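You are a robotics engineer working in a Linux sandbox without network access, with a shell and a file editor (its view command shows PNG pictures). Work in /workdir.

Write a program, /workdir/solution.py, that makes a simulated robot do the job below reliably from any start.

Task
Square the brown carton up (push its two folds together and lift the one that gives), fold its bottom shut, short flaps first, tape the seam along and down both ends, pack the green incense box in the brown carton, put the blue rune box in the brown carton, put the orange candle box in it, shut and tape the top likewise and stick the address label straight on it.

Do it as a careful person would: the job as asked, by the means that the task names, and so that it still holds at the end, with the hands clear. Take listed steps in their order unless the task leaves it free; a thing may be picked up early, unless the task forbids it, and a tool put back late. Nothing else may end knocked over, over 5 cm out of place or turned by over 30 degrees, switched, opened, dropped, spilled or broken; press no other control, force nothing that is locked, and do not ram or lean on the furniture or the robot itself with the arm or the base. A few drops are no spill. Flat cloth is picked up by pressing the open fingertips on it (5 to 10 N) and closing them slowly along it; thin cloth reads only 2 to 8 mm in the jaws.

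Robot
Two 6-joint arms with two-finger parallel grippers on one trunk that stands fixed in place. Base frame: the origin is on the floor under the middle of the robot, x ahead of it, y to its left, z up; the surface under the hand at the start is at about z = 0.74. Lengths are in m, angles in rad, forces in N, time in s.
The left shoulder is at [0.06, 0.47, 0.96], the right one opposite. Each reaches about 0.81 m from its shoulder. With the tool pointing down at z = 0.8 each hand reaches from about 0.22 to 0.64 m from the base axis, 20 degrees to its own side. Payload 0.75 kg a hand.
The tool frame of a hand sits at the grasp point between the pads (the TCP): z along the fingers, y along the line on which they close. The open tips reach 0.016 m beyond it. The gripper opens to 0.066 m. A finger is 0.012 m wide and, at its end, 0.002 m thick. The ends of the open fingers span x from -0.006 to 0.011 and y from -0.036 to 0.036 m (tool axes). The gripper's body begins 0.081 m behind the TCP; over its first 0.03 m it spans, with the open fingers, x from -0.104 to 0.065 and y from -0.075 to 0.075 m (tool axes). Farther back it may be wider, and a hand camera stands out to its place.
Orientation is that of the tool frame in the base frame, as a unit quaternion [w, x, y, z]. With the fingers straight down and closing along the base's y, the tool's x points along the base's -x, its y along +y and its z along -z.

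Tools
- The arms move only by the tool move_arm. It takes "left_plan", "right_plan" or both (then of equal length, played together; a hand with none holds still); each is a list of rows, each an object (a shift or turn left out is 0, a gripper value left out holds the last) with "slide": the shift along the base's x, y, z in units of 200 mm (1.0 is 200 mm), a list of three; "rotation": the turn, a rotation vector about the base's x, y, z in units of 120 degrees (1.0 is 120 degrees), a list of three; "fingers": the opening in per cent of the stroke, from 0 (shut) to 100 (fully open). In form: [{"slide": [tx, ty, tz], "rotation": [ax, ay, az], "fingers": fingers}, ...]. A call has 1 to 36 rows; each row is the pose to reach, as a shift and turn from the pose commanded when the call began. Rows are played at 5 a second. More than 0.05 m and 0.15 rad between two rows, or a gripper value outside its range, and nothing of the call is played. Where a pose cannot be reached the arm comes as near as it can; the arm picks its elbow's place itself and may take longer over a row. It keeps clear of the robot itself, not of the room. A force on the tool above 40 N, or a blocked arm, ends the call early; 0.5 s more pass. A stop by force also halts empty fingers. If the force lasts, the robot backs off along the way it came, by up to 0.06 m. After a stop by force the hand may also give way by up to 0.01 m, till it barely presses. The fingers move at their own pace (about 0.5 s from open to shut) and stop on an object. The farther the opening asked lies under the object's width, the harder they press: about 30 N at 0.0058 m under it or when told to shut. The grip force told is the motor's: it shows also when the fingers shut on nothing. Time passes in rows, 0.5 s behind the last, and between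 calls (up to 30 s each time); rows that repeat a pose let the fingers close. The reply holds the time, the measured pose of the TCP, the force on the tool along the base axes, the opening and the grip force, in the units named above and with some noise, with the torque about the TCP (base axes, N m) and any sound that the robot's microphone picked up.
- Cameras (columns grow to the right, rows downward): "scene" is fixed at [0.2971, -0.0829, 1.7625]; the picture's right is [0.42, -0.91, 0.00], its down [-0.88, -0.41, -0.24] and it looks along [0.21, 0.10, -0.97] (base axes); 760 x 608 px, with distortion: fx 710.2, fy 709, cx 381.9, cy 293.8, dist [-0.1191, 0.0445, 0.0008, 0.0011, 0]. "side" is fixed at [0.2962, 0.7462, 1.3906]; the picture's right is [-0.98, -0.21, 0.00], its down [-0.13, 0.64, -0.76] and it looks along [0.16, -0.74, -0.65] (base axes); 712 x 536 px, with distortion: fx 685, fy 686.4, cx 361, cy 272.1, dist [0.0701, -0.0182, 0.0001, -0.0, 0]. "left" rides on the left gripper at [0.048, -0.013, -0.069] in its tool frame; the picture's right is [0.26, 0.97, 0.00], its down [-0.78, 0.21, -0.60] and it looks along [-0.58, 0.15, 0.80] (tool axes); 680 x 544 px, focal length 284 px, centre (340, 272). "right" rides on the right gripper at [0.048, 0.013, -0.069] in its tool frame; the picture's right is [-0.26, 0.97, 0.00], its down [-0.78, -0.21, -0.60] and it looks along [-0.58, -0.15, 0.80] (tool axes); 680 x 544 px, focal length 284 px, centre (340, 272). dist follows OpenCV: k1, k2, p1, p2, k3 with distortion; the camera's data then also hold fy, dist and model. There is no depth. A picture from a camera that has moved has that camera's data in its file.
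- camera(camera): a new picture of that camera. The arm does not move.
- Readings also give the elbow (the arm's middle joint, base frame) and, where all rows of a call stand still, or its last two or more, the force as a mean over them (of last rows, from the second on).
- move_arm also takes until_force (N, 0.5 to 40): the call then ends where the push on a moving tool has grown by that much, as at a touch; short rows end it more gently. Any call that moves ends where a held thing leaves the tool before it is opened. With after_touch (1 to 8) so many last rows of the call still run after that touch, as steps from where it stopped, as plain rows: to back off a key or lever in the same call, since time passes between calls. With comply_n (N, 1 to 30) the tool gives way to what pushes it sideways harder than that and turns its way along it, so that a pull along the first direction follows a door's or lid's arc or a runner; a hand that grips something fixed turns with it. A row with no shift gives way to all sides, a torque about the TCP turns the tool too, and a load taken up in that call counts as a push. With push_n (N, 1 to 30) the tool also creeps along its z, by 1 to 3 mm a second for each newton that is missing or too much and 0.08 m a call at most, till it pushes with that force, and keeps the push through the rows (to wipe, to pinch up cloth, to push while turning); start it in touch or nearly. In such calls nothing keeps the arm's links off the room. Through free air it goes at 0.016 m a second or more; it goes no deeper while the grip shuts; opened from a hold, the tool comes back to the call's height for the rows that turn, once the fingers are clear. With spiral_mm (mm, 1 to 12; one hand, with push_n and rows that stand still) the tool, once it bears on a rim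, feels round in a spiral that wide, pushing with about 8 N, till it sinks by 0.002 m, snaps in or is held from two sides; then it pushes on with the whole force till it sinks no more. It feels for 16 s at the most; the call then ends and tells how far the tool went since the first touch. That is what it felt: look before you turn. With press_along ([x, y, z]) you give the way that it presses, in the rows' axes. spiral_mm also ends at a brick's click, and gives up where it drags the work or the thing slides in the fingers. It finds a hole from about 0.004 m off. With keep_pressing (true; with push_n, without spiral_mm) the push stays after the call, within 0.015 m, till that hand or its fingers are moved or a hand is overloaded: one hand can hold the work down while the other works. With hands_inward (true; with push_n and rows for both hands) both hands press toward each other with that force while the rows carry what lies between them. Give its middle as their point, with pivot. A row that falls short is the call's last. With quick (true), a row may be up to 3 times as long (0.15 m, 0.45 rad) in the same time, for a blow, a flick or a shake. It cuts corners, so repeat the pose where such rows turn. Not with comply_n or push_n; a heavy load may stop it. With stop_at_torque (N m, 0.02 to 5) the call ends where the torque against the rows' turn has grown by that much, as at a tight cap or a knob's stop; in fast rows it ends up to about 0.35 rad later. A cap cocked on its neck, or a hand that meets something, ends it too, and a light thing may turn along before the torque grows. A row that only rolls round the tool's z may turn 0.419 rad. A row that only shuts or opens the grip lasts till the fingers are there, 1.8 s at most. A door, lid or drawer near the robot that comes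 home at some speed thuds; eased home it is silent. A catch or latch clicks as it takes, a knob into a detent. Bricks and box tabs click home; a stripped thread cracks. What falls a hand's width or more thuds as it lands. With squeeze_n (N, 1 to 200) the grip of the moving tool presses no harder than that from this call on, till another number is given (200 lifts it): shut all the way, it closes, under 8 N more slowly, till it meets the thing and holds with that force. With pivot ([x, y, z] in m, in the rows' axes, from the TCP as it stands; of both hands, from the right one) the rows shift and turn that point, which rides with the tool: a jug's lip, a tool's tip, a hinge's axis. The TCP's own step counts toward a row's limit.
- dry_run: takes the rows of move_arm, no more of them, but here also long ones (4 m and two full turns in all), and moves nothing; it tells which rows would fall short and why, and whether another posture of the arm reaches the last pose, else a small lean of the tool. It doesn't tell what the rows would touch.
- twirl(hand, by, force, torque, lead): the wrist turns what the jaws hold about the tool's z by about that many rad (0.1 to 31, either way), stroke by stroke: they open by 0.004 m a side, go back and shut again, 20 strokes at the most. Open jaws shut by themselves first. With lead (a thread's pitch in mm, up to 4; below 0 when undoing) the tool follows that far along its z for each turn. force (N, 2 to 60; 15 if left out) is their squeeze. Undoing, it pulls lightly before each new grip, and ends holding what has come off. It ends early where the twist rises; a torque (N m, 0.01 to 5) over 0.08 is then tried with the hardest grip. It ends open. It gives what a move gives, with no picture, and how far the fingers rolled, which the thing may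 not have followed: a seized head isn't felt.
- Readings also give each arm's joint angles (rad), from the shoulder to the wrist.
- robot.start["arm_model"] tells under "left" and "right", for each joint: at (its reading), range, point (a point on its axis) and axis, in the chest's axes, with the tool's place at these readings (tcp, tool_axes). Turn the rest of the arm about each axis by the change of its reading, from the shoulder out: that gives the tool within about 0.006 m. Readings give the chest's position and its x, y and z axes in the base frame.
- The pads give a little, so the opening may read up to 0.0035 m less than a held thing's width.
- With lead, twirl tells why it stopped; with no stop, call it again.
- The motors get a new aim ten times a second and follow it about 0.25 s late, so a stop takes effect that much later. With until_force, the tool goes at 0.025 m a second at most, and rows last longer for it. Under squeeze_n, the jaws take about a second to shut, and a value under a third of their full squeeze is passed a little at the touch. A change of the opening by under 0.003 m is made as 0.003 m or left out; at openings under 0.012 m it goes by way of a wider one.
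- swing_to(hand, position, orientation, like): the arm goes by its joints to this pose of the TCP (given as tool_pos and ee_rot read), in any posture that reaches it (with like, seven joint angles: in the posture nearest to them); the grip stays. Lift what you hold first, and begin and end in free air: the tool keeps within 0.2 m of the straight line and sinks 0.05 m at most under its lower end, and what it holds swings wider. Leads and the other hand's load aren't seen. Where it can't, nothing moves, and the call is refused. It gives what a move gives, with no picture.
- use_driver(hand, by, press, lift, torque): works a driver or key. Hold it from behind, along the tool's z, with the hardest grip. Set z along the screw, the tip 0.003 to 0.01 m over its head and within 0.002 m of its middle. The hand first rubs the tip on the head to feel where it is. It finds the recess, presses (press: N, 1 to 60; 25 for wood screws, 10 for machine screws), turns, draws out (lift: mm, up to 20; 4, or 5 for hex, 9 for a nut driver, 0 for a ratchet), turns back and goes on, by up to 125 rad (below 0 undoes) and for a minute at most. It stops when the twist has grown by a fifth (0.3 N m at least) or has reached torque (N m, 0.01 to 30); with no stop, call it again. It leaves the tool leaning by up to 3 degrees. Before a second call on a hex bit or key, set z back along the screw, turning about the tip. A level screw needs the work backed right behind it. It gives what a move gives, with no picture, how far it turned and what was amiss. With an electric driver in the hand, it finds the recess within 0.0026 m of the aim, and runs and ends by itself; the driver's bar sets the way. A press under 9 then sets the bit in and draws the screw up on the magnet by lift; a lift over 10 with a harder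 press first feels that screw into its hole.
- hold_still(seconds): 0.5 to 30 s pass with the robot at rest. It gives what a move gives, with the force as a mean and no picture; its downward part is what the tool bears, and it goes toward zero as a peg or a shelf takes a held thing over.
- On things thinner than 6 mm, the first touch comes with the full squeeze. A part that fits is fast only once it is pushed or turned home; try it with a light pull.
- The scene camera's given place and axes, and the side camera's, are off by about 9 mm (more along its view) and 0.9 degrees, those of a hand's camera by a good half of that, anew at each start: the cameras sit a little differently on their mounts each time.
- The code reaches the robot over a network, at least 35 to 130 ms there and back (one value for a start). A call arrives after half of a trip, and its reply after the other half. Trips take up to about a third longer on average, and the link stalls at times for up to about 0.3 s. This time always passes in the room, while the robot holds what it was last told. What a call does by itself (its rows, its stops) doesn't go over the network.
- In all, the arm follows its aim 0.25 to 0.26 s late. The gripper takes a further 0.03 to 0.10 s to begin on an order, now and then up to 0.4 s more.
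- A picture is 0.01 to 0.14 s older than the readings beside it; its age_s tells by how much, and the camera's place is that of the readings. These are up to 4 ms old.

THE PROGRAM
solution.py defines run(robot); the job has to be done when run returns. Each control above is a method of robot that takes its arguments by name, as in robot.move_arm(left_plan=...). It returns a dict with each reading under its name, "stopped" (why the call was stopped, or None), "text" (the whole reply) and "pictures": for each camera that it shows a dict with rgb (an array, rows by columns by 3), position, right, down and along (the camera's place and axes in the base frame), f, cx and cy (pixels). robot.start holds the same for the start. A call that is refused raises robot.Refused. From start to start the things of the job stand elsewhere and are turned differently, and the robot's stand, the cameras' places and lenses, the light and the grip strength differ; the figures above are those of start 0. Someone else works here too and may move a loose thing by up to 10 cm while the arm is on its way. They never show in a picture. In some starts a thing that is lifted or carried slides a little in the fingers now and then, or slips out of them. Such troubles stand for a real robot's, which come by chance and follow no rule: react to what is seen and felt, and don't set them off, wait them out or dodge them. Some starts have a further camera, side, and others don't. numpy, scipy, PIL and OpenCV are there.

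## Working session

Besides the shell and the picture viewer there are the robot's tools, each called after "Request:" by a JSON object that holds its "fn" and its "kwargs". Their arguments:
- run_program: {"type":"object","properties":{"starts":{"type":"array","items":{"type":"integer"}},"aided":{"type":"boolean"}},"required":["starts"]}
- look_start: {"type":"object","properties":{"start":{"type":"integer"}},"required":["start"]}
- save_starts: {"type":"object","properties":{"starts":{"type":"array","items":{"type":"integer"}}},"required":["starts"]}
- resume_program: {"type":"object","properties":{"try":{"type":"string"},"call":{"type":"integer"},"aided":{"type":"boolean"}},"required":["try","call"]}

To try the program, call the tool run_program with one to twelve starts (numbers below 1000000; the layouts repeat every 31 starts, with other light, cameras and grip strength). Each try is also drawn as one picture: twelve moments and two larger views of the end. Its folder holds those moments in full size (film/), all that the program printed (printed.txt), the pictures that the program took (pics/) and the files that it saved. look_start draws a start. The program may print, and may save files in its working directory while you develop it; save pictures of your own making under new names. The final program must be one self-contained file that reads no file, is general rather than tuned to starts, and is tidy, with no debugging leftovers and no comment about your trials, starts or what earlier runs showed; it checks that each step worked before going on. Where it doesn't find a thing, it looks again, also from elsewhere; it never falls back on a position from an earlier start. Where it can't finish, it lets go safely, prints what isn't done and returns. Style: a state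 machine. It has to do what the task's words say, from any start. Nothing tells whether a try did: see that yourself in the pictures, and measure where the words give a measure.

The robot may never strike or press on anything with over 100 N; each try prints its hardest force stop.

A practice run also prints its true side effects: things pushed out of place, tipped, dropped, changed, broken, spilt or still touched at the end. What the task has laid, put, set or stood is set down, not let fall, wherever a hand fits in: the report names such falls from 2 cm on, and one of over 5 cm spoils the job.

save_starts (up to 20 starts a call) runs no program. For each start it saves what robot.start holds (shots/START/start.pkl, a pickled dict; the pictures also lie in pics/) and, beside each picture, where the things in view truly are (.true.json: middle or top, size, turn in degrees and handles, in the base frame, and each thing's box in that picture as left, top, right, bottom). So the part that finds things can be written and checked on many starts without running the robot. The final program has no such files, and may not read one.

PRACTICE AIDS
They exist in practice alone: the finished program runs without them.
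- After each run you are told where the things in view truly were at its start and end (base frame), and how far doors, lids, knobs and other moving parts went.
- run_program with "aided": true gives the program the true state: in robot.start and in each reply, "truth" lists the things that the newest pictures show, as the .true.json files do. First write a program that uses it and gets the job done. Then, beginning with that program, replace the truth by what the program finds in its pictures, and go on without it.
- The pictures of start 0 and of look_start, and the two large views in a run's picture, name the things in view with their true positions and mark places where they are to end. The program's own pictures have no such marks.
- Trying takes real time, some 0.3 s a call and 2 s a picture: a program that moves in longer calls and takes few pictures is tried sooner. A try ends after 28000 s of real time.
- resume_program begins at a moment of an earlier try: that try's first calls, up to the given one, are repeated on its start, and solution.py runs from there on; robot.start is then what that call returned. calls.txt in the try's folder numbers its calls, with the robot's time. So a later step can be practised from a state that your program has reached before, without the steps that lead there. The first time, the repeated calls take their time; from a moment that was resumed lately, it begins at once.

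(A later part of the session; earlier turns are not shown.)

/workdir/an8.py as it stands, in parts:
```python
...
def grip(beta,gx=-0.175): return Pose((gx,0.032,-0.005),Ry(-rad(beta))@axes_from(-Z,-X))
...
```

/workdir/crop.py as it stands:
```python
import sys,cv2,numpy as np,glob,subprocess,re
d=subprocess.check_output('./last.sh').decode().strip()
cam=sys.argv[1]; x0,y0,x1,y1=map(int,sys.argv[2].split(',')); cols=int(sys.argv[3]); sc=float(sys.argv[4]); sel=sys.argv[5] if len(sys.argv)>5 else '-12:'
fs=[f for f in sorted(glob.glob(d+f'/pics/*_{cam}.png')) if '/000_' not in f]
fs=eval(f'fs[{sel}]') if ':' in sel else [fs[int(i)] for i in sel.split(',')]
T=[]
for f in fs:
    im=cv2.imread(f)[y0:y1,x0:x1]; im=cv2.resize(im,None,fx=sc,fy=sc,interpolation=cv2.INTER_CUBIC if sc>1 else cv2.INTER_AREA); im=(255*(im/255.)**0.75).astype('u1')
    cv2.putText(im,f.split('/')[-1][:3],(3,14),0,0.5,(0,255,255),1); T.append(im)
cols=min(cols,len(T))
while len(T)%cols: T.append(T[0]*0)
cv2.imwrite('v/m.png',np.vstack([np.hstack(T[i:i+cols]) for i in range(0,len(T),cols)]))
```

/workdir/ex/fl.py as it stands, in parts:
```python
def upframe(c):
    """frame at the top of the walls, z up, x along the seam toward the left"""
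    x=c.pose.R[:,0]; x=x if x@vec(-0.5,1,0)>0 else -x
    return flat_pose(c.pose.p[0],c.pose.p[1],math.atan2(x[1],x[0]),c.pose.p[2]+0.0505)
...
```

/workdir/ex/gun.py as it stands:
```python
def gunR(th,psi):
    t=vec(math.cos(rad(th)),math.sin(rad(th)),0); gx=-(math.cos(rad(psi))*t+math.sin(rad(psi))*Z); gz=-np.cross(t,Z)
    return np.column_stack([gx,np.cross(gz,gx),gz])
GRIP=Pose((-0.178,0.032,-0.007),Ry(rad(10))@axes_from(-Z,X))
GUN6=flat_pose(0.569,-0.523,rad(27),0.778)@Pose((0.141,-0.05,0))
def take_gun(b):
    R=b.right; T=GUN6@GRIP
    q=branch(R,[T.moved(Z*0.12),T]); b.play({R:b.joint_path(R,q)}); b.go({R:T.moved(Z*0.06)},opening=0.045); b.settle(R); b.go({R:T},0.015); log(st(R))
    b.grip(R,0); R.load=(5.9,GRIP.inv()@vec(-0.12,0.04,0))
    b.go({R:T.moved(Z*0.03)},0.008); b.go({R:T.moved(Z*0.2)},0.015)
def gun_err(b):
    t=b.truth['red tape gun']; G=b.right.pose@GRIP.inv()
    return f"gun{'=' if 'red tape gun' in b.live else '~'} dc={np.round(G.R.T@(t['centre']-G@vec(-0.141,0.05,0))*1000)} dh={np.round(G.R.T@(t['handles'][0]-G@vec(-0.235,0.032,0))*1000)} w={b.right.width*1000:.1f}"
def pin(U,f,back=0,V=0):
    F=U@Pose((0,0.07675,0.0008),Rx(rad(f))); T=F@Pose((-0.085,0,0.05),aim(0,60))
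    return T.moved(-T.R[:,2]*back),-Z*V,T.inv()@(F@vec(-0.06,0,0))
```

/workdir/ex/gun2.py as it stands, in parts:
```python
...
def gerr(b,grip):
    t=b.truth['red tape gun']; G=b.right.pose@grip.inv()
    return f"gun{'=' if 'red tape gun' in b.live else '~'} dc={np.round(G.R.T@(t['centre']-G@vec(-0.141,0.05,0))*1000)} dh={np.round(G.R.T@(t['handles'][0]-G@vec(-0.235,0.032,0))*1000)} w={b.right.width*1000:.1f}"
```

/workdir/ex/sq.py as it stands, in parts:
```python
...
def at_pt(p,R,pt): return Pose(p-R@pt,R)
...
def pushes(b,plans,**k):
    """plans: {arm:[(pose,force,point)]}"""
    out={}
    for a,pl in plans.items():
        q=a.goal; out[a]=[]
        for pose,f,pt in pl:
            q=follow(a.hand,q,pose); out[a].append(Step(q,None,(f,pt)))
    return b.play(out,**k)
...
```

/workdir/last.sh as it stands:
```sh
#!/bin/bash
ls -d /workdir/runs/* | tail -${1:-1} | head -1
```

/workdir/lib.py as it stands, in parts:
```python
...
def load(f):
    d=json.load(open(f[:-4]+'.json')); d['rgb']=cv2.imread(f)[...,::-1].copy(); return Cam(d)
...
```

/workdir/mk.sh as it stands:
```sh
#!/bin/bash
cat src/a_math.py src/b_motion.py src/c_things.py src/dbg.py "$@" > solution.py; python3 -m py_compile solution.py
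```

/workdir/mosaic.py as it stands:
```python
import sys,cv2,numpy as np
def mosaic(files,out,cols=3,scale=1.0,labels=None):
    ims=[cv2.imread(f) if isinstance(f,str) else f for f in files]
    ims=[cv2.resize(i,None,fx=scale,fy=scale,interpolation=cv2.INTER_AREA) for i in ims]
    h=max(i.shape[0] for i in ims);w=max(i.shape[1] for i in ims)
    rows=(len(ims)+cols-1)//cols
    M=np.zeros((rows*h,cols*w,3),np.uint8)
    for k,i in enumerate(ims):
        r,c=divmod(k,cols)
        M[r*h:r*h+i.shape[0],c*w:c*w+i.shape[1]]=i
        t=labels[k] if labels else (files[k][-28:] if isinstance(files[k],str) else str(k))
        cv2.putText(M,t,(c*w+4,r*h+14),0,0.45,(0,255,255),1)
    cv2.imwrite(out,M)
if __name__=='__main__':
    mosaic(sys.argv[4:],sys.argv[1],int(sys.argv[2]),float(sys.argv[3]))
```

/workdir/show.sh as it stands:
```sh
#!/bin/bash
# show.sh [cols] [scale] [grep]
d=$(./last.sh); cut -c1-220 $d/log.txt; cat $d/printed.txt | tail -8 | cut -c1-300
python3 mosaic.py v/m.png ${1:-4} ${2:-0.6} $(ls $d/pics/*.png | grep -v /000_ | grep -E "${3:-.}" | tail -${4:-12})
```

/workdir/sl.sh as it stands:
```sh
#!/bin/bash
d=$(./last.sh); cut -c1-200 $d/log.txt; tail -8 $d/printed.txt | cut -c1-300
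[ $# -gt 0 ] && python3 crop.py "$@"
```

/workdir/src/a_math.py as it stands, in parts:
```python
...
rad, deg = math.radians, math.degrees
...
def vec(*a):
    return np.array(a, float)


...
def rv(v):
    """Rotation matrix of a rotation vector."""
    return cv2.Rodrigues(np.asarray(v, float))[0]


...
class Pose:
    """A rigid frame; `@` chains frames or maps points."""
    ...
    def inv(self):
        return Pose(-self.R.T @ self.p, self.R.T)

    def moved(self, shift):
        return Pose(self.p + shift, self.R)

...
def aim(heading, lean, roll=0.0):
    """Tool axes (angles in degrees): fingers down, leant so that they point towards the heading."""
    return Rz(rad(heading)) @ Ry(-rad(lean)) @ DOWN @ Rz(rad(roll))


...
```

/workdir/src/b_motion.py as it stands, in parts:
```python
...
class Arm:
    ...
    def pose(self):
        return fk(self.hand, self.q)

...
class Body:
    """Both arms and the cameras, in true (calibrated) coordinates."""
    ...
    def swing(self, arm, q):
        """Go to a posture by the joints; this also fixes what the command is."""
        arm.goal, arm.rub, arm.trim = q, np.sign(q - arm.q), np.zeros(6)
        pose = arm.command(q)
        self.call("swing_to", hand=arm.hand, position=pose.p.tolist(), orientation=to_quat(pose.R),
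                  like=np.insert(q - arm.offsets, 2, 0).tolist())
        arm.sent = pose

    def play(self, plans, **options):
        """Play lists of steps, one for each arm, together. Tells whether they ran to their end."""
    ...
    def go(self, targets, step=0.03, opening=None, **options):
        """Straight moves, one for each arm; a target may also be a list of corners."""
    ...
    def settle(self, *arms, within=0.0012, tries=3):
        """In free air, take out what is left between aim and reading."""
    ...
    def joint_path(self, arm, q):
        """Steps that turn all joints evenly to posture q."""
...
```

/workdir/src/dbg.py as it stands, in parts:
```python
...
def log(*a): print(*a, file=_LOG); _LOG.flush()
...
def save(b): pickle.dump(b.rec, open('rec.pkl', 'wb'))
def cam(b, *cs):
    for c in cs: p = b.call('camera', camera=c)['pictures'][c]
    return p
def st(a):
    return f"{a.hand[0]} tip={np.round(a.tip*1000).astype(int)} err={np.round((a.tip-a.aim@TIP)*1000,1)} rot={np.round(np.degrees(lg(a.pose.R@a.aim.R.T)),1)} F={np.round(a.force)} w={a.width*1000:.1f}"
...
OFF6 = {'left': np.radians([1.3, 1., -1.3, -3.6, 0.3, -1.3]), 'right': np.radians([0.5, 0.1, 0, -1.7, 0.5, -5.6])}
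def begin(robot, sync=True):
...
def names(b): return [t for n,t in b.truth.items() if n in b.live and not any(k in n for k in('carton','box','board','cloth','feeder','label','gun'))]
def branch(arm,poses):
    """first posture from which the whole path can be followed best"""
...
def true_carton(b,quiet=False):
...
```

View /workdir/v/m.png

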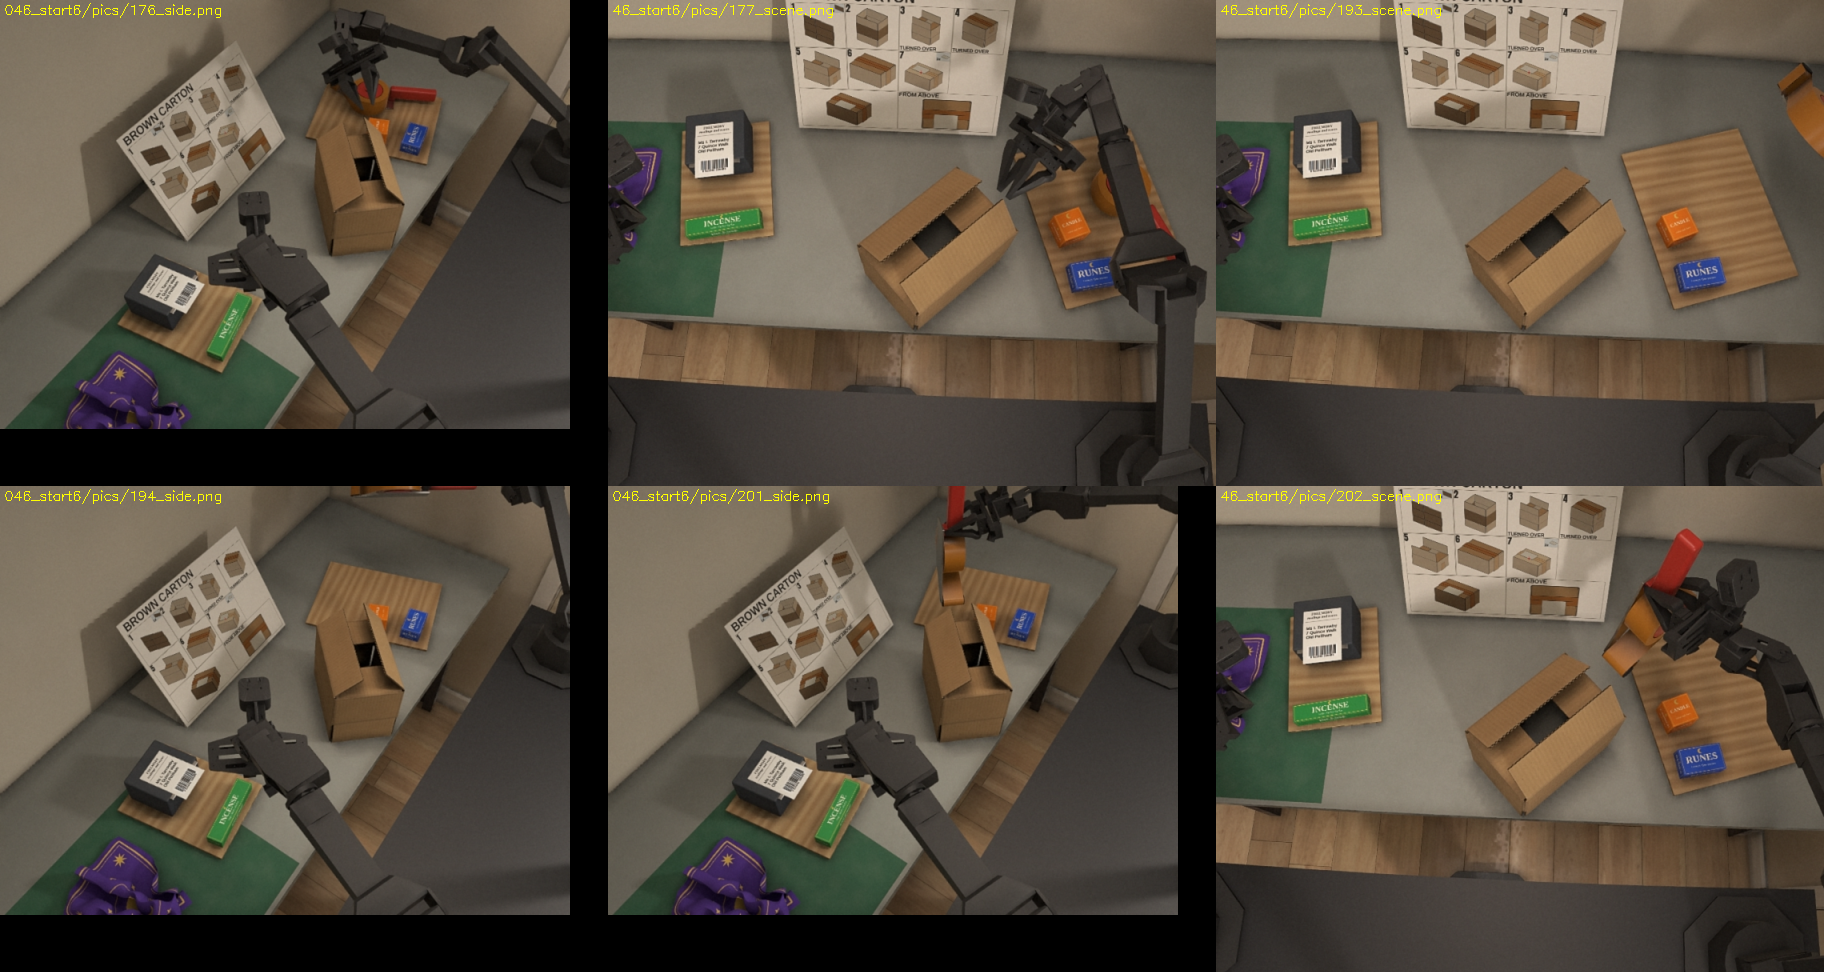

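```bash
cd /workdir; tail -3 runs/046_start6/calls.txt; cat > ex/tp.py <<'E'
GRIP46=Pose((-0.179,0.0333,-0.006),rv(vec(-3.111,-0.0092,-0.4108)))
def hold(U,x,z,F=0,lean=50): return at_pt(U@vec(x,0,z),U.R@aim(180,lean),RC),-Z*F,RC
def gp(U,grip,x,z,psi,F=(0,0),y=0):
    return Pose(U@vec(x,y,z),gunR(deg(U.yaw),psi))@grip,U.R@vec(F[0],0,F[1]),grip.inv().p
def rollat(b,U,grip): return np.round((U.inv()@b.right.pose@grip.inv()).p*1e3,1)
E
cat > ex/e28.py <<'E'
def run(robot):
    b=begin(robot,False); L,R=b.left,b.right; grip=GRIP46; R.load=(5.9,grip.inv()@vec(-0.12,0.04,0))
    b.swing(L,L.q+vec(0,-0.03,0,0,0,0)); b.swing(R,R.q+vec(0,-0.01,0,0,0,0))
    cam(b,'side','scene'); U=upframe(true_carton(b))
    def r_(n): cam(b,'side','scene','left'); log(n,'roll',rollat(b,U,grip),st(R),'|',st(L)); true_carton(b); log('   ',gerr(b,grip),names(b))
    q=branch(L,[hold(U,0.05,0.09)[0],hold(U,0.05,0)[0]]); st_=b.joint_path(L,q); st_[0].opening=0.066; b.play({L:st_}); b.settle(L)
    pushes(b,{L:[hold(U,0.05,z,np.interp(z,[0.003,0.05],[12,0])) for z in np.linspace(0.07,0.003,12)]}); r_('held')
    b.go({R:gp(U,grip,-0.14,-0.05,95)[0]},0.02); b.settle(R)
    pushes(b,{R:[gp(U,grip,x,-0.05,95,(f,0)) for x,f in((-0.135,0),(-0.13,0),(-0.126,0),(-0.126,2),(-0.126,4),(-0.126,4))]}); r_('on wall')
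    pushes(b,{R:[gp(U,grip,-0.126,z,95,(4,0)) for z in np.linspace(-0.05,0.002,9)]}); r_('up')
    pushes(b,{R:[gp(U,grip,-0.1135-0.0125*math.cos(a),0.003+0.0125*math.sin(a),95,(4*math.cos(a),-4*math.sin(a))) for a in np.linspace(0,math.pi/2,6)]+[gp(U,grip,x,0.0155,95,(0,-5)) for x in np.linspace(-0.11,-0.02,12)]}); r_('along')
    save(b)
E
./mk.sh ex/sq.py ex/fl.py ex/gun.py ex/gun2.py ex/tp.py ex/e28.py
```

```text
164 218.3 s move_arm
165 218.4 s camera
166 218.5 s camera
```

Request:
{"fn": "resume_program", "kwargs": {"try": "046_start6", "call": 166, "aided": true}}

```text
start 6: the program ran to its end; ended at 241 s after 27 calls; force stops 0; side effects: order carton back bottom is still touched; order carton front bottom is still touched; order gun is still touched; picture: runs/047_start6/film.png
truly, at the start (base frame, m): brown carton middle [0.465, 0.035, 0.742], turned -90.0 degrees; green incense box middle [0.488, 0.293, 0.762], turned -78.0 degrees; brown carton inside top [0.42, 0.035, 0.818], turned -90.0 degrees; blue rune box middle [0.417, -0.432, 0.765], turned -78.0 degrees; orange candle box middle [0.508, -0.388, 0.774], turned -67.0 degrees; address label middle [0.622, 0.315, 0.824], turned -81.0 degrees; brown carton back bottom flap middle [0.376, -0.115, 0.751], turned to 0.0 degrees (shut 90.0, open 0.0); brown carton left bottom flap middle [0.38, 0.07, 0.748], turned to 0.0 degrees (shut 90.0, open 0.0); brown carton front bottom flap middle [0.376, 0.035, 0.742], turned to 0.0 degrees (shut 90.0, open 0.0); brown carton back wall middle [0.465, -0.115, 0.751], turned to 178.0 degrees (shut 90.0, open 0.0); brown carton left wall middle [0.465, 0.07, 0.748], turned to 2.0 degrees (shut 90.0, open 0.0); brown carton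 left top flap middle [0.55, 0.07, 0.748], turned to 0.0 degrees (shut 90.0, open 0.0); brown carton back top flap middle [0.554, -0.115, 0.751], turned to 0.0 degrees (shut 90.0, open 0.0); brown carton front top flap middle [0.554, 0.035, 0.742], turned to 0.0 degrees (shut 90.0, open 0.0); order board middle [0.587, 0.309, 0.744], turned -81.0 degrees
truly, at the end (base frame, m): brown carton middle [0.326, -0.123, 0.866], turned -48.0 degrees; green incense box middle [0.488, 0.293, 0.762], turned -78.0 degrees; brown carton inside top [0.383, -0.072, 0.911], turned -48.0 degrees; blue rune box middle [0.417, -0.432, 0.765], turned -78.0 degrees; orange candle box middle [0.508, -0.388, 0.774], turned -67.0 degrees; address label middle [0.622, 0.315, 0.824], turned -81.0 degrees; brown carton front bottom flap middle [0.354, -0.097, 0.918], turned to 88.8 degrees (shut 90.0, open 0.0); brown carton back bottom flap middle [0.413, -0.046, 0.917], turned to 89.6 degrees (shut 90.0, open 0.0); brown carton right bottom flap middle [0.433, -0.126, 0.913], turned to 89.7 degrees (shut 90.0, open 0.0); red tape gun middle [0.496, -0.203, 1.064], turned 106.0 degrees; brown carton left bottom flap middle [0.334, -0.017, 0.913], turned to 89.7 degrees (shut 90.0, open 0.0); brown carton back wall middle [0.441, -0.021, 0.866], turned to 90.5 degrees (shut 90.0, open 0.0); brown carton right wall middle [0.459, -0.155, 0.866], turned to 89.5 degrees (shut 90.0, open 0.0); brown carton left wall middle [0.309, 0.011, 0.866], turned to 89.5 degrees (shut 90.0, open 0.0); brown carton front top flap middle [0.327, -0.123, 0.778], turned to 1.0 degrees (shut 90.0, open 0.0); brown carton back top flap middle [0.44, -0.021, 0.778], turned to 1.0 degrees (shut 90.0, open 0.0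)
truly, parts that move: brown carton back bottom flap turns from 90 (shut) to 0 (open) degrees: 0 at the start, 0 to 89.6 on the way, 89.6 at the end; brown carton left bottom flap turns from 90 (shut) to 0 (open) degrees: 0 at the start, 0 to 89.7 on the way, 89.7 at the end; brown carton front bottom flap turns from 90 (shut) to 0 (open) degrees: 0 at the start, 0 to 88.8 on the way, 88.8 at the end; brown carton back wall turns from 90 (shut) to 0 (open) degrees: 178 at the start, 90.1 to 178 on the way, 90.5 at the end; brown carton left wall turns from 90 (shut) to 0 (open) degrees: 2 at the start, 2 to 89.9 on the way, 89.5 at the end; brown carton left top flap turns from 90 (shut) to 0 (open) degrees: 0 at the start, 0 to 0 on the way, 0 at the end; brown carton back top flap turns from 90 (shut) to 0 (open) degrees: 0 at the start, 0 to 1 on the way, 1 at the end; brown carton front top flap turns from 90 (shut) to 0 (open) degrees: 0 at the start, 0 to 1.4 on the way, 1 at the end
```

```bash
cd /workdir; ./show.sh 3 0.8 . 12
```

```text
#5 TC [ 429. -126.  866.] head 132.8 z [-0.  0. -1.] skew 89.8 rms 0.8 bb=51 fb=39 lb=87 rb=87
left branch slack 0.62 err 0.0000 [ 63.  30.  68. -21.  35.  28.] [ 63.  34.  77. -33.  23.  41.]
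held roll [-160.1   -5.2   25.5] r tip=[ 589 -263 1111] err=[ 0.4  0.6 -0.5] rot=[0.5 0.4 0. ] F=[ 6.  1. -6.] w=21.8 | l tip=[398 -93 925] err=[-0.5 -0.3  0.3] rot=[-0.2  0.1  0.1] F=[ 2. -2. 13.] w=65.9
#13 TC [ 429. -126.  866.] head 133.0 z [-0. -0. -1.] skew 89.9 rms 1.0 bb=87 fb=86 lb=90 rb=90
    gun= dc=[ 1. -0. -0.] dh=[1. 0. 2.] w=21.8 []
on wall roll [-124.7    0.2  -51.9] r tip=[ 564 -240 1033] err=[ 0.7 -0.7 -2.7] rot=[ 0.4  0.6 -0.3] F=[13. -2. -5.] w=21.8 | l tip=[397 -93 924] err=[-1.  -0.5 -1.3] rot=[-0.2  0.2  0.1] F=[ 1. -0. 12.] w=65.9
#19 TC [ 429. -126.  866.] head 133.0 z [-0. -0. -1.] skew 89.9 rms 1.1 bb=88 fb=88 lb=90 rb=90
    gun= dc=[ 1.  1. -0.] dh=[1. 0. 3.] w=21.8 []
20 heard rip
up roll [-120.5   -0.4    0. ] r tip=[ 563 -237 1084] err=[-0.3  2.5 -3.1] rot=[ 0.6  1.1 -0.1] F=[ 3. -2. -9.] w=21.8 | l tip=[397 -93 924] err=[-1.1 -0.6 -1.6] rot=[-0.2  0.2  0.1] F=[ 1. -0. 12.] w=65.9
#23 TC [ 427. -123.  866.] head 133.0 z [ 0. -0. -1.] skew 89.6 rms 0.9 bb=89 fb=88 lb=90 rb=90
    gun= dc=[ 1. -0.  0.] dh=[2. 1. 2.] w=21.8 []
24 heard rip
along roll [-45.1   3.1  10.6] r tip=[ 502 -177 1098] err=[ 10.9 -14.8  -3.2] rot=[-2.3 -1.2 -1.5] F=[12. -1.  0.] w=21.8 | l tip=[397 -93 923] err=[-1.5 -0.7 -2. ] rot=[-0.1  0.1 -0. ] F=[ 0. -0. 12.] w=65.9
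#27 TC [384. -72. 866.] head 132.2 z [-0. -0. -1.] skew 89.5 rms 0.9 bb=90 fb=89 lb=90 rb=90
    gun= dc=[2. 1. 1.] dh=[2. 1. 3.] w=21.8 []
```

View /workdir/v/m.png

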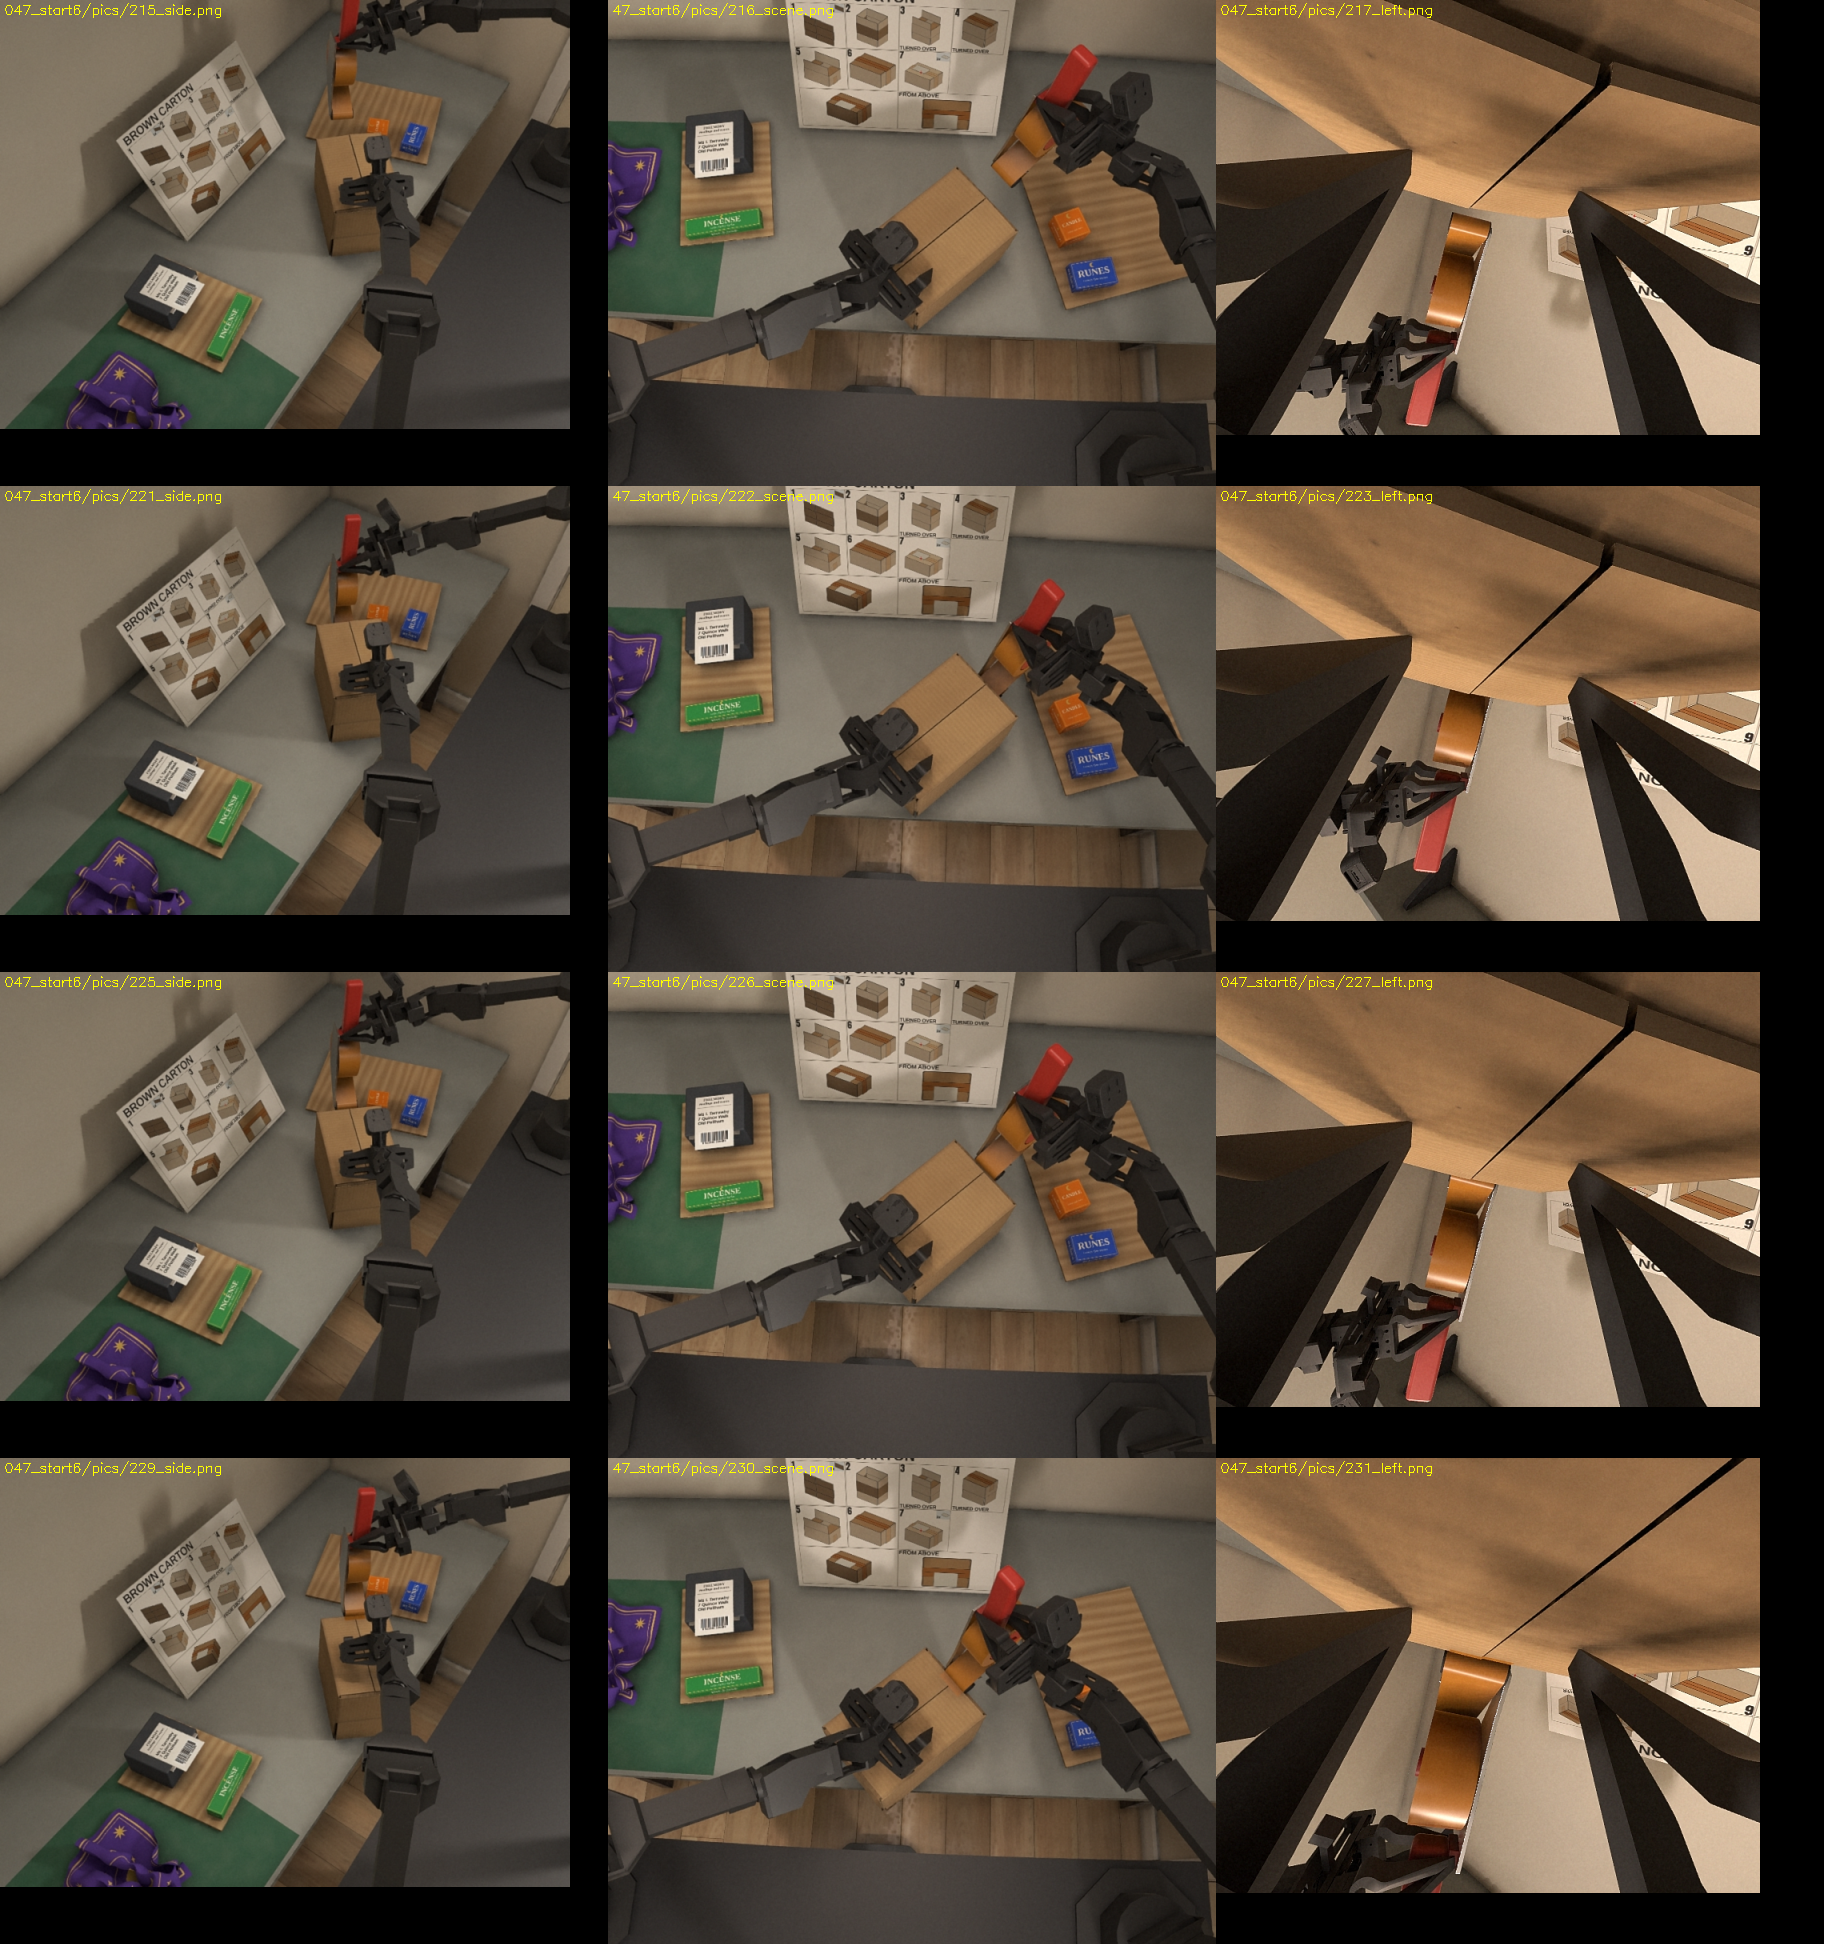

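```bash
cd /workdir; sed -n 184,193p runs/047_start6/calls.txt; python3 - <<'E'
import pickle
r=pickle.load(open('runs/047_start6/rec.pkl','rb'))
print(r[19][2]['text'][:1200])
E
cat >> src/dbg.py <<'E'
def carry_on(robot,loads={},presses={}):
    """go on from a resumed moment without moving the arms"""
    b=Body(robot)
    for h,a in b.arms.items():
        a.offsets=OFF6[h]; a.goal=a.q; a.load=loads.get(h); a.sent=Pose(*SENT[h][:2]); a.goal=np.array(SENT[h][2])
    return b
E
cat > sent.py <<'E'
import pickle,sys,numpy as np
r=pickle.load(open(f'runs/{sys.argv[1]}/rec.pkl','rb')); s=r[int(sys.argv[2])-1][3]
print('SENT={'+','.join(f"'{h}':({v[0].tolist()},np.array({v[1].tolist()}),{v[2].tolist()})" for h,v in s.items())+'}')
E
python3 sent.py 047_start6 19 > ex/sent.py
cat > ex/e29.py <<'E'
def run(robot):
    grip=GRIP46.moved(vec(-0.001,0,-0.001)); b=carry_on(robot,{'right':(5.9,grip.inv()@vec(-0.12,0.04,0))}); L,R=b.left,b.right
    cam(b,'side','scene'); U=upframe(true_carton(b))
    def r_(n,*c): cam(b,'side','scene',*c); log(n,'roll',rollat(b,U,grip),st(R),'|',st(L)); true_carton(b); log('   ',gerr(b,grip),names(b))
    pushes(b,{R:[gp(U,grip,-0.126,z,95,(2,0)) for z in np.linspace(-0.05,-0.02,5)]}); r_('up')
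    pushes(b,{R:[gp(U,grip,-0.126,z,95,(1,0)) for z in np.linspace(-0.015,0.022,7)]}); r_('up')
    pushes(b,{R:[gp(U,grip,x,0.022,95) for x in (-0.12,-0.114,-0.108,-0.102)]+[gp(U,grip,-0.1,0.0155,95,(0,-f)) for f in (0,3,6)]}); r_('over','left')
    pushes(b,{R:[gp(U,grip,x,0.0155,95,(0,-6)) for x in np.linspace(-0.1,-0.06,6)]}); r_('along')
    pushes(b,{R:[gp(U,grip,x,0.0155,95,(0,-6)) for x in np.linspace(-0.06,0.0,8)]}); r_('along','left')
    save(b)
E
./mk.sh ex/sent.py ex/sq.py ex/fl.py ex/gun.py ex/gun2.py ex/tp.py ex/e29.py
```

```text
184 233.9 s camera
185 233.9 s camera
186 236.3 s move_arm
187 236.4 s camera
188 236.4 s camera
189 236.5 s camera
190 240.7 s move_arm
191 240.7 s camera
192 240.8 s camera
193 240.9 s camera
time: 236.3
left_tool_pos: [0.3959, -0.0754, 0.9356]
left_ee_rot: [0.371, 0.324, 0.85, -0.187]
left_wrist_force: [1.3, -0.3, 11.7]
left_wrist_torque: [0.07, -0.02, 0.03]
left_gripper_width: 0.0659
left_finger_force: 0.0
left_joint angles: [1.077, 0.581, 0.0, 1.372, -0.501, 0.393, 0.735]
left_elbow: [0.1619, 0.2811, 1.1779]
right_tool_pos: [0.554, -0.2508, 1.0952]
right_ee_rot: [0.539, -0.208, 0.762, 0.292]
right_wrist_force: [3.4, -2.1, -9.4]
right_wrist_torque: [-0.33, -0.47, 0.15]
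right_gripper_width: 0.0218
right_finger_force: 33.2
right_joint angles: [0.236, 0.086, 0.0, 1.857, -1.422, -0.517, 1.485]
right_elbow: [0.1428, -0.45, 1.254]
right joints allow a turn about the tool's z of: [1.571, -4.538]
chest position: [0.0001, 0.0, 0.9598]
chest axes: [[1.0, 0.0, 0.0], [0.0, 1.0, 0.0001], [0.0, -0.0001, 1.0]]
heard: rip
```

Request:
{"fn": "resume_program", "kwargs": {"try": "047_start6", "call": 185, "aided": true}}

```text
start 6: the program ran to its end; ended at 244 s after 19 calls; force stops 0; side effects: order carton back bottom is still touched; order carton front bottom is still touched; order gun is still touched; picture: runs/048_start6/film.png
truly, at the start (base frame, m): brown carton middle [0.465, 0.035, 0.742], turned -90.0 degrees; green incense box middle [0.488, 0.293, 0.762], turned -78.0 degrees; brown carton inside top [0.42, 0.035, 0.818], turned -90.0 degrees; blue rune box middle [0.417, -0.432, 0.765], turned -78.0 degrees; orange candle box middle [0.508, -0.388, 0.774], turned -67.0 degrees; address label middle [0.622, 0.315, 0.824], turned -81.0 degrees; brown carton back bottom flap middle [0.376, -0.115, 0.751], turned to 0.0 degrees (shut 90.0, open 0.0); brown carton left bottom flap middle [0.38, 0.07, 0.748], turned to 0.0 degrees (shut 90.0, open 0.0); brown carton front bottom flap middle [0.376, 0.035, 0.742], turned to 0.0 degrees (shut 90.0, open 0.0); brown carton back wall middle [0.465, -0.115, 0.751], turned to 178.0 degrees (shut 90.0, open 0.0); brown carton left wall middle [0.465, 0.07, 0.748], turned to 2.0 degrees (shut 90.0, open 0.0); brown carton left top flap middle [0.55, 0.07, 0.748], turned to 0.0 degrees (shut 90.0, open 0.0); brown carton back top flap middle [0.554, -0.115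, 0.751], turned to 0.0 degrees (shut 90.0, open 0.0); brown carton front top flap middle [0.554, 0.035, 0.742], turned to 0.0 degrees (shut 90.0, open 0.0); order board middle [0.587, 0.309, 0.744], turned -81.0 degrees
truly, at the end (base frame, m): brown carton middle [0.373, -0.178, 0.866], turned -47.0 degrees; green incense box middle [0.488, 0.293, 0.762], turned -78.0 degrees; brown carton inside top [0.429, -0.126, 0.911], turned -47.0 degrees; blue rune box middle [0.417, -0.432, 0.765], turned -78.0 degrees; orange candle box middle [0.508, -0.388, 0.774], turned -67.0 degrees; address label middle [0.622, 0.315, 0.824], turned -81.0 degrees; brown carton left bottom flap middle [0.379, -0.072, 0.913], turned to 90.0 degrees (shut 90.0, open 0.0); red tape gun middle [0.474, -0.174, 1.068], turned 110.0 degrees; brown carton front bottom flap middle [0.401, -0.152, 0.917], turned to 90.3 degrees (shut 90.0, open 0.0); brown carton back bottom flap middle [0.458, -0.099, 0.917], turned to 90.3 degrees (shut 90.0, open 0.0); brown carton left wall middle [0.353, -0.044, 0.866], turned to 89.8 degrees (shut 90.0, open 0.0); brown carton back wall middle [0.486, -0.073, 0.866], turned to 90.2 degrees (shut 90.0, open 0.0); brown carton left top flap middle [0.353, -0.044, 0.781], turned to 0.0 degrees (shut 90.0, open 0.0); brown carton front top flap middle [0.374, -0.177, 0.778], turned to 1.2 degrees (shut 90.0, open 0.0); brown carton back top flap middle [0.485, -0.074, 0.778], turned to 1.0 degrees (shut 90.0, open 0.0); carton leaflet middle [0.815, -0.04, 0.873], turned -90.0 degrees
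truly, parts that move: brown carton back bottom flap turns from 90 (shut) to 0 (open) degrees: 0 at the start, 0 to 90.3 on the way, 90.3 at the end; brown carton left bottom flap turns from 90 (shut) to 0 (open) degrees: 0 at the start, 0 to 90 on the way, 90 at the end; brown carton front bottom flap turns from 90 (shut) to 0 (open) degrees: 0 at the start, 0 to 90.3 on the way, 90.3 at the end; brown carton back wall turns from 90 (shut) to 0 (open) degrees: 178 at the start, 90.1 to 178 on the way, 90.2 at the end; brown carton left wall turns from 90 (shut) to 0 (open) degrees: 2 at the start, 2 to 89.9 on the way, 89.8 at the end; brown carton left top flap turns from 90 (shut) to 0 (open) degrees: 0 at the start, 0 to 0 on the way, 0 at the end; brown carton back top flap turns from 90 (shut) to 0 (open) degrees: 0 at the start, 0 to 1 on the way, 1 at the end; brown carton front top flap turns from 90 (shut) to 0 (open) degrees: 0 at the start, 0 to 1.4 on the way, 1.2 at the end
```

```bash
cd /workdir; ./sl.sh scene 300,60,700,420 3 1.5 -6:
```

```text
#2 TC [ 429. -126.  866.] head 133.0 z [-0. -0. -1.] skew 89.8 rms 1.1 bb=88 fb=88 lb=90 rb=90
up roll [-124.6    0.6  -22.3] r tip=[ 564 -239 1063] err=[ 0.2 -0.6 -2.9] rot=[ 0.3  0.6 -0.4] F=[  3.  -2. -10.] w=21.8 | l tip=[397 -93 924] err=[-1.3 -0.6 -1.5] rot=[-0.1  0.2  0.1] F=[ 1. -0. 12.
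#5 TC [ 429. -126.  866.] head 132.9 z [ 0. -0. -1.] skew 89.8 rms 0.9 bb=89 fb=88 lb=90 rb=90
    gun= dc=[-0.  1. -2.] dh=[-0.  0.  1.] w=21.8 []
up roll [-120.6   -0.9   19.7] r tip=[ 563 -235 1105] err=[-1.3  3.  -3. ] rot=[0.6 0.6 0.3] F=[ 2. -1. -9.] w=21.8 | l tip=[397 -93 923] err=[-1.5 -0.7 -1.7] rot=[-0.2  0.2  0. ] F=[-0. -0. 12.] w=65
#8 TC [ 429. -126.  866.] head 132.9 z [ 0. -0. -1.] skew 89.8 rms 0.9 bb=89 fb=88 lb=90 rb=90
    gun= dc=[ 0. -0. -1.] dh=[1. 1. 1.] w=21.8 []
9 heard rip
over roll [-100.3   -1.4   14.6] r tip=[ 549 -220 1100] err=[ 2.1 -0.5 -1.3] rot=[ 0.3  0.3 -0.3] F=[6. 1. 4.] w=21.8 | l tip=[397 -93 922] err=[-1.3 -0.3 -2.9] rot=[0.  0.1 0. ] F=[ 1. -0. 12.] w=65.
#12 TC [ 429. -126.  866.] head 133.0 z [ 0. -0. -1.] skew 89.8 rms 1.0 bb=90 fb=90 lb=90 rb=90
    gun= dc=[-0.  0. -1.] dh=[1. 0. 1.] w=21.8 []
13 heard rip
along roll [-63.5   1.5  14.8] r tip=[ 520 -192 1102] err=[ 0.3 -1.6 -0.2] rot=[-0.7 -0.3  0. ] F=[8. 2. 1.] w=21.8 | l tip=[397 -93 922] err=[-1.4 -0.3 -2.9] rot=[0.  0.1 0. ] F=[ 0.  0. 10.] w=65.9
#15 TC [ 429. -126.  866.] head 132.9 z [-0. -0. -1.] skew 89.8 rms 0.9 bb=90 fb=90 lb=90 rb=90
    gun= dc=[ 0. -0. -1.] dh=[1. 1. 1.] w=21.8 []
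16 heard rip
along roll [-4.4  0.8 15. ] r tip=[ 479 -149 1102] err=[ 0.5 -2.9  0.1] rot=[-0.3 -0.6 -0.2] F=[8. 3. 1.] w=21.8 | l tip=[397 -93 922] err=[-1.6 -0.4 -2.9] rot=[ 0.   0.1 -0. ] F=[-1.  1. 11.] w=65.9
#19 TC [ 430. -126.  866.] head 133.1 z [ 0. -0. -1.] skew 89.8 rms 0.7 bb=90 fb=90 lb=90 rb~90
    gun= dc=[ 0.  1. -1.] dh=[1. 2. 2.] w=21.8 []
```

View /workdir/v/m.png

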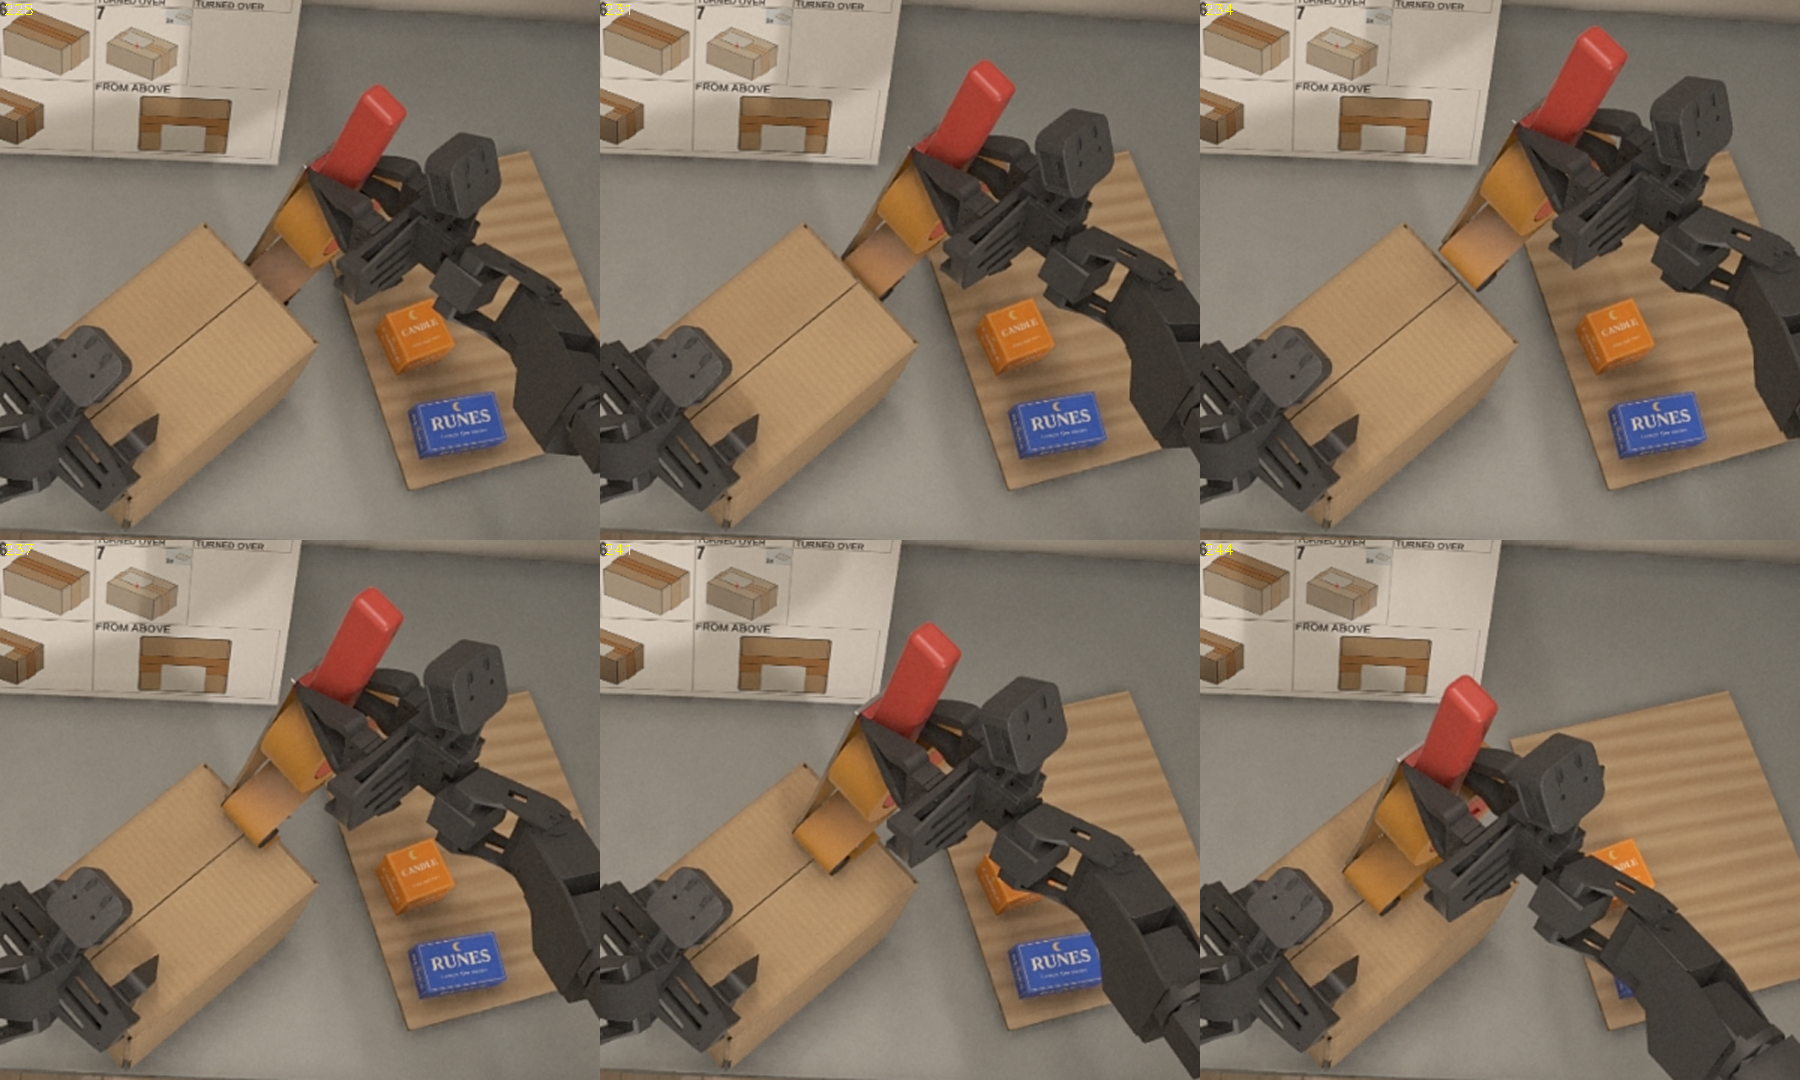

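```bash
cd /workdir; tail -1 runs/048_start6/calls.txt; python3 sent.py 048_start6 19 > ex/sent.py
cat > ex/e30.py <<'E'
def run(robot):
    grip=GRIP46.moved(vec(-0.001,0,-0.001)); b=carry_on(robot,{'right':(5.9,grip.inv()@vec(-0.12,0.04,0))}); L,R=b.left,b.right
    cam(b,'side','scene'); U=upframe(true_carton(b))
    def r_(n,*c): cam(b,'side','scene',*c); log(n,'roll',rollat(b,U,grip),st(R),'|',st(L)); true_carton(b); log('   ',gerr(b,grip),names(b))
    def side(z,F=0): return at_pt(U@vec(-0.01,-0.058,z),U.R@aim(140,55),RC),-Z*F,RC
    b.go({L:[hold(U,0.06,0.06)[0],hold(U,0.12,0.08)[0]]},0.015); r_('left off')
    b.go({L:[side(0.06)[0].moved(U.R@vec(0.08,-0.05,0)),side(0.03)[0]]},opening=0.0); b.settle(L)
    pushes(b,{L:[side(0.01),side(0.003),side(0.003,6),side(0.003,12),side(0.003,15)]}); r_('left on','left')
    pushes(b,{R:[gp(U,grip,x,0.0155,np.interp(x,[0,0.105],[95,50]),(0,-6)) for x in np.linspace(0.0,0.108,14)]}); r_('along')
    pushes(b,{R:[gp(U,grip,0.1135+0.0125*math.sin(a),0.003+0.0125*math.cos(a),50-a*16,(-3*math.sin(a),-4*math.cos(a))) for a in np.linspace(0,math.pi/2,7)]}); r_('corner')
    pushes(b,{R:[gp(U,grip,0.126,z,25,(-4,0)) for z in np.linspace(0,-0.055,8)]}); r_('down')
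    for psi in(35,45,55):
        pushes(b,{R:[gp(U,grip,0.126,-0.055,p,(-4,0)) for p in (psi-5,psi)]}); r_('tilt %d'%psi)
    b.go({R:[gp(U,grip,0.16,-0.055,55)[0],gp(U,grip,0.18,0.05,70)[0]]},0.01); r_('off')
    b.go({R:gp(U,grip,0.05,0.15,85,y=0.1)[0]}); b.go({L:L.aim.moved(Z*0.1+U.R@X*0.15)},opening=0.066); r_('free')
    save(b)
E
./mk.sh ex/sent.py ex/sq.py ex/fl.py ex/gun.py ex/gun2.py ex/tp.py ex/e30.py
```

```text
204 244.3 s camera
```

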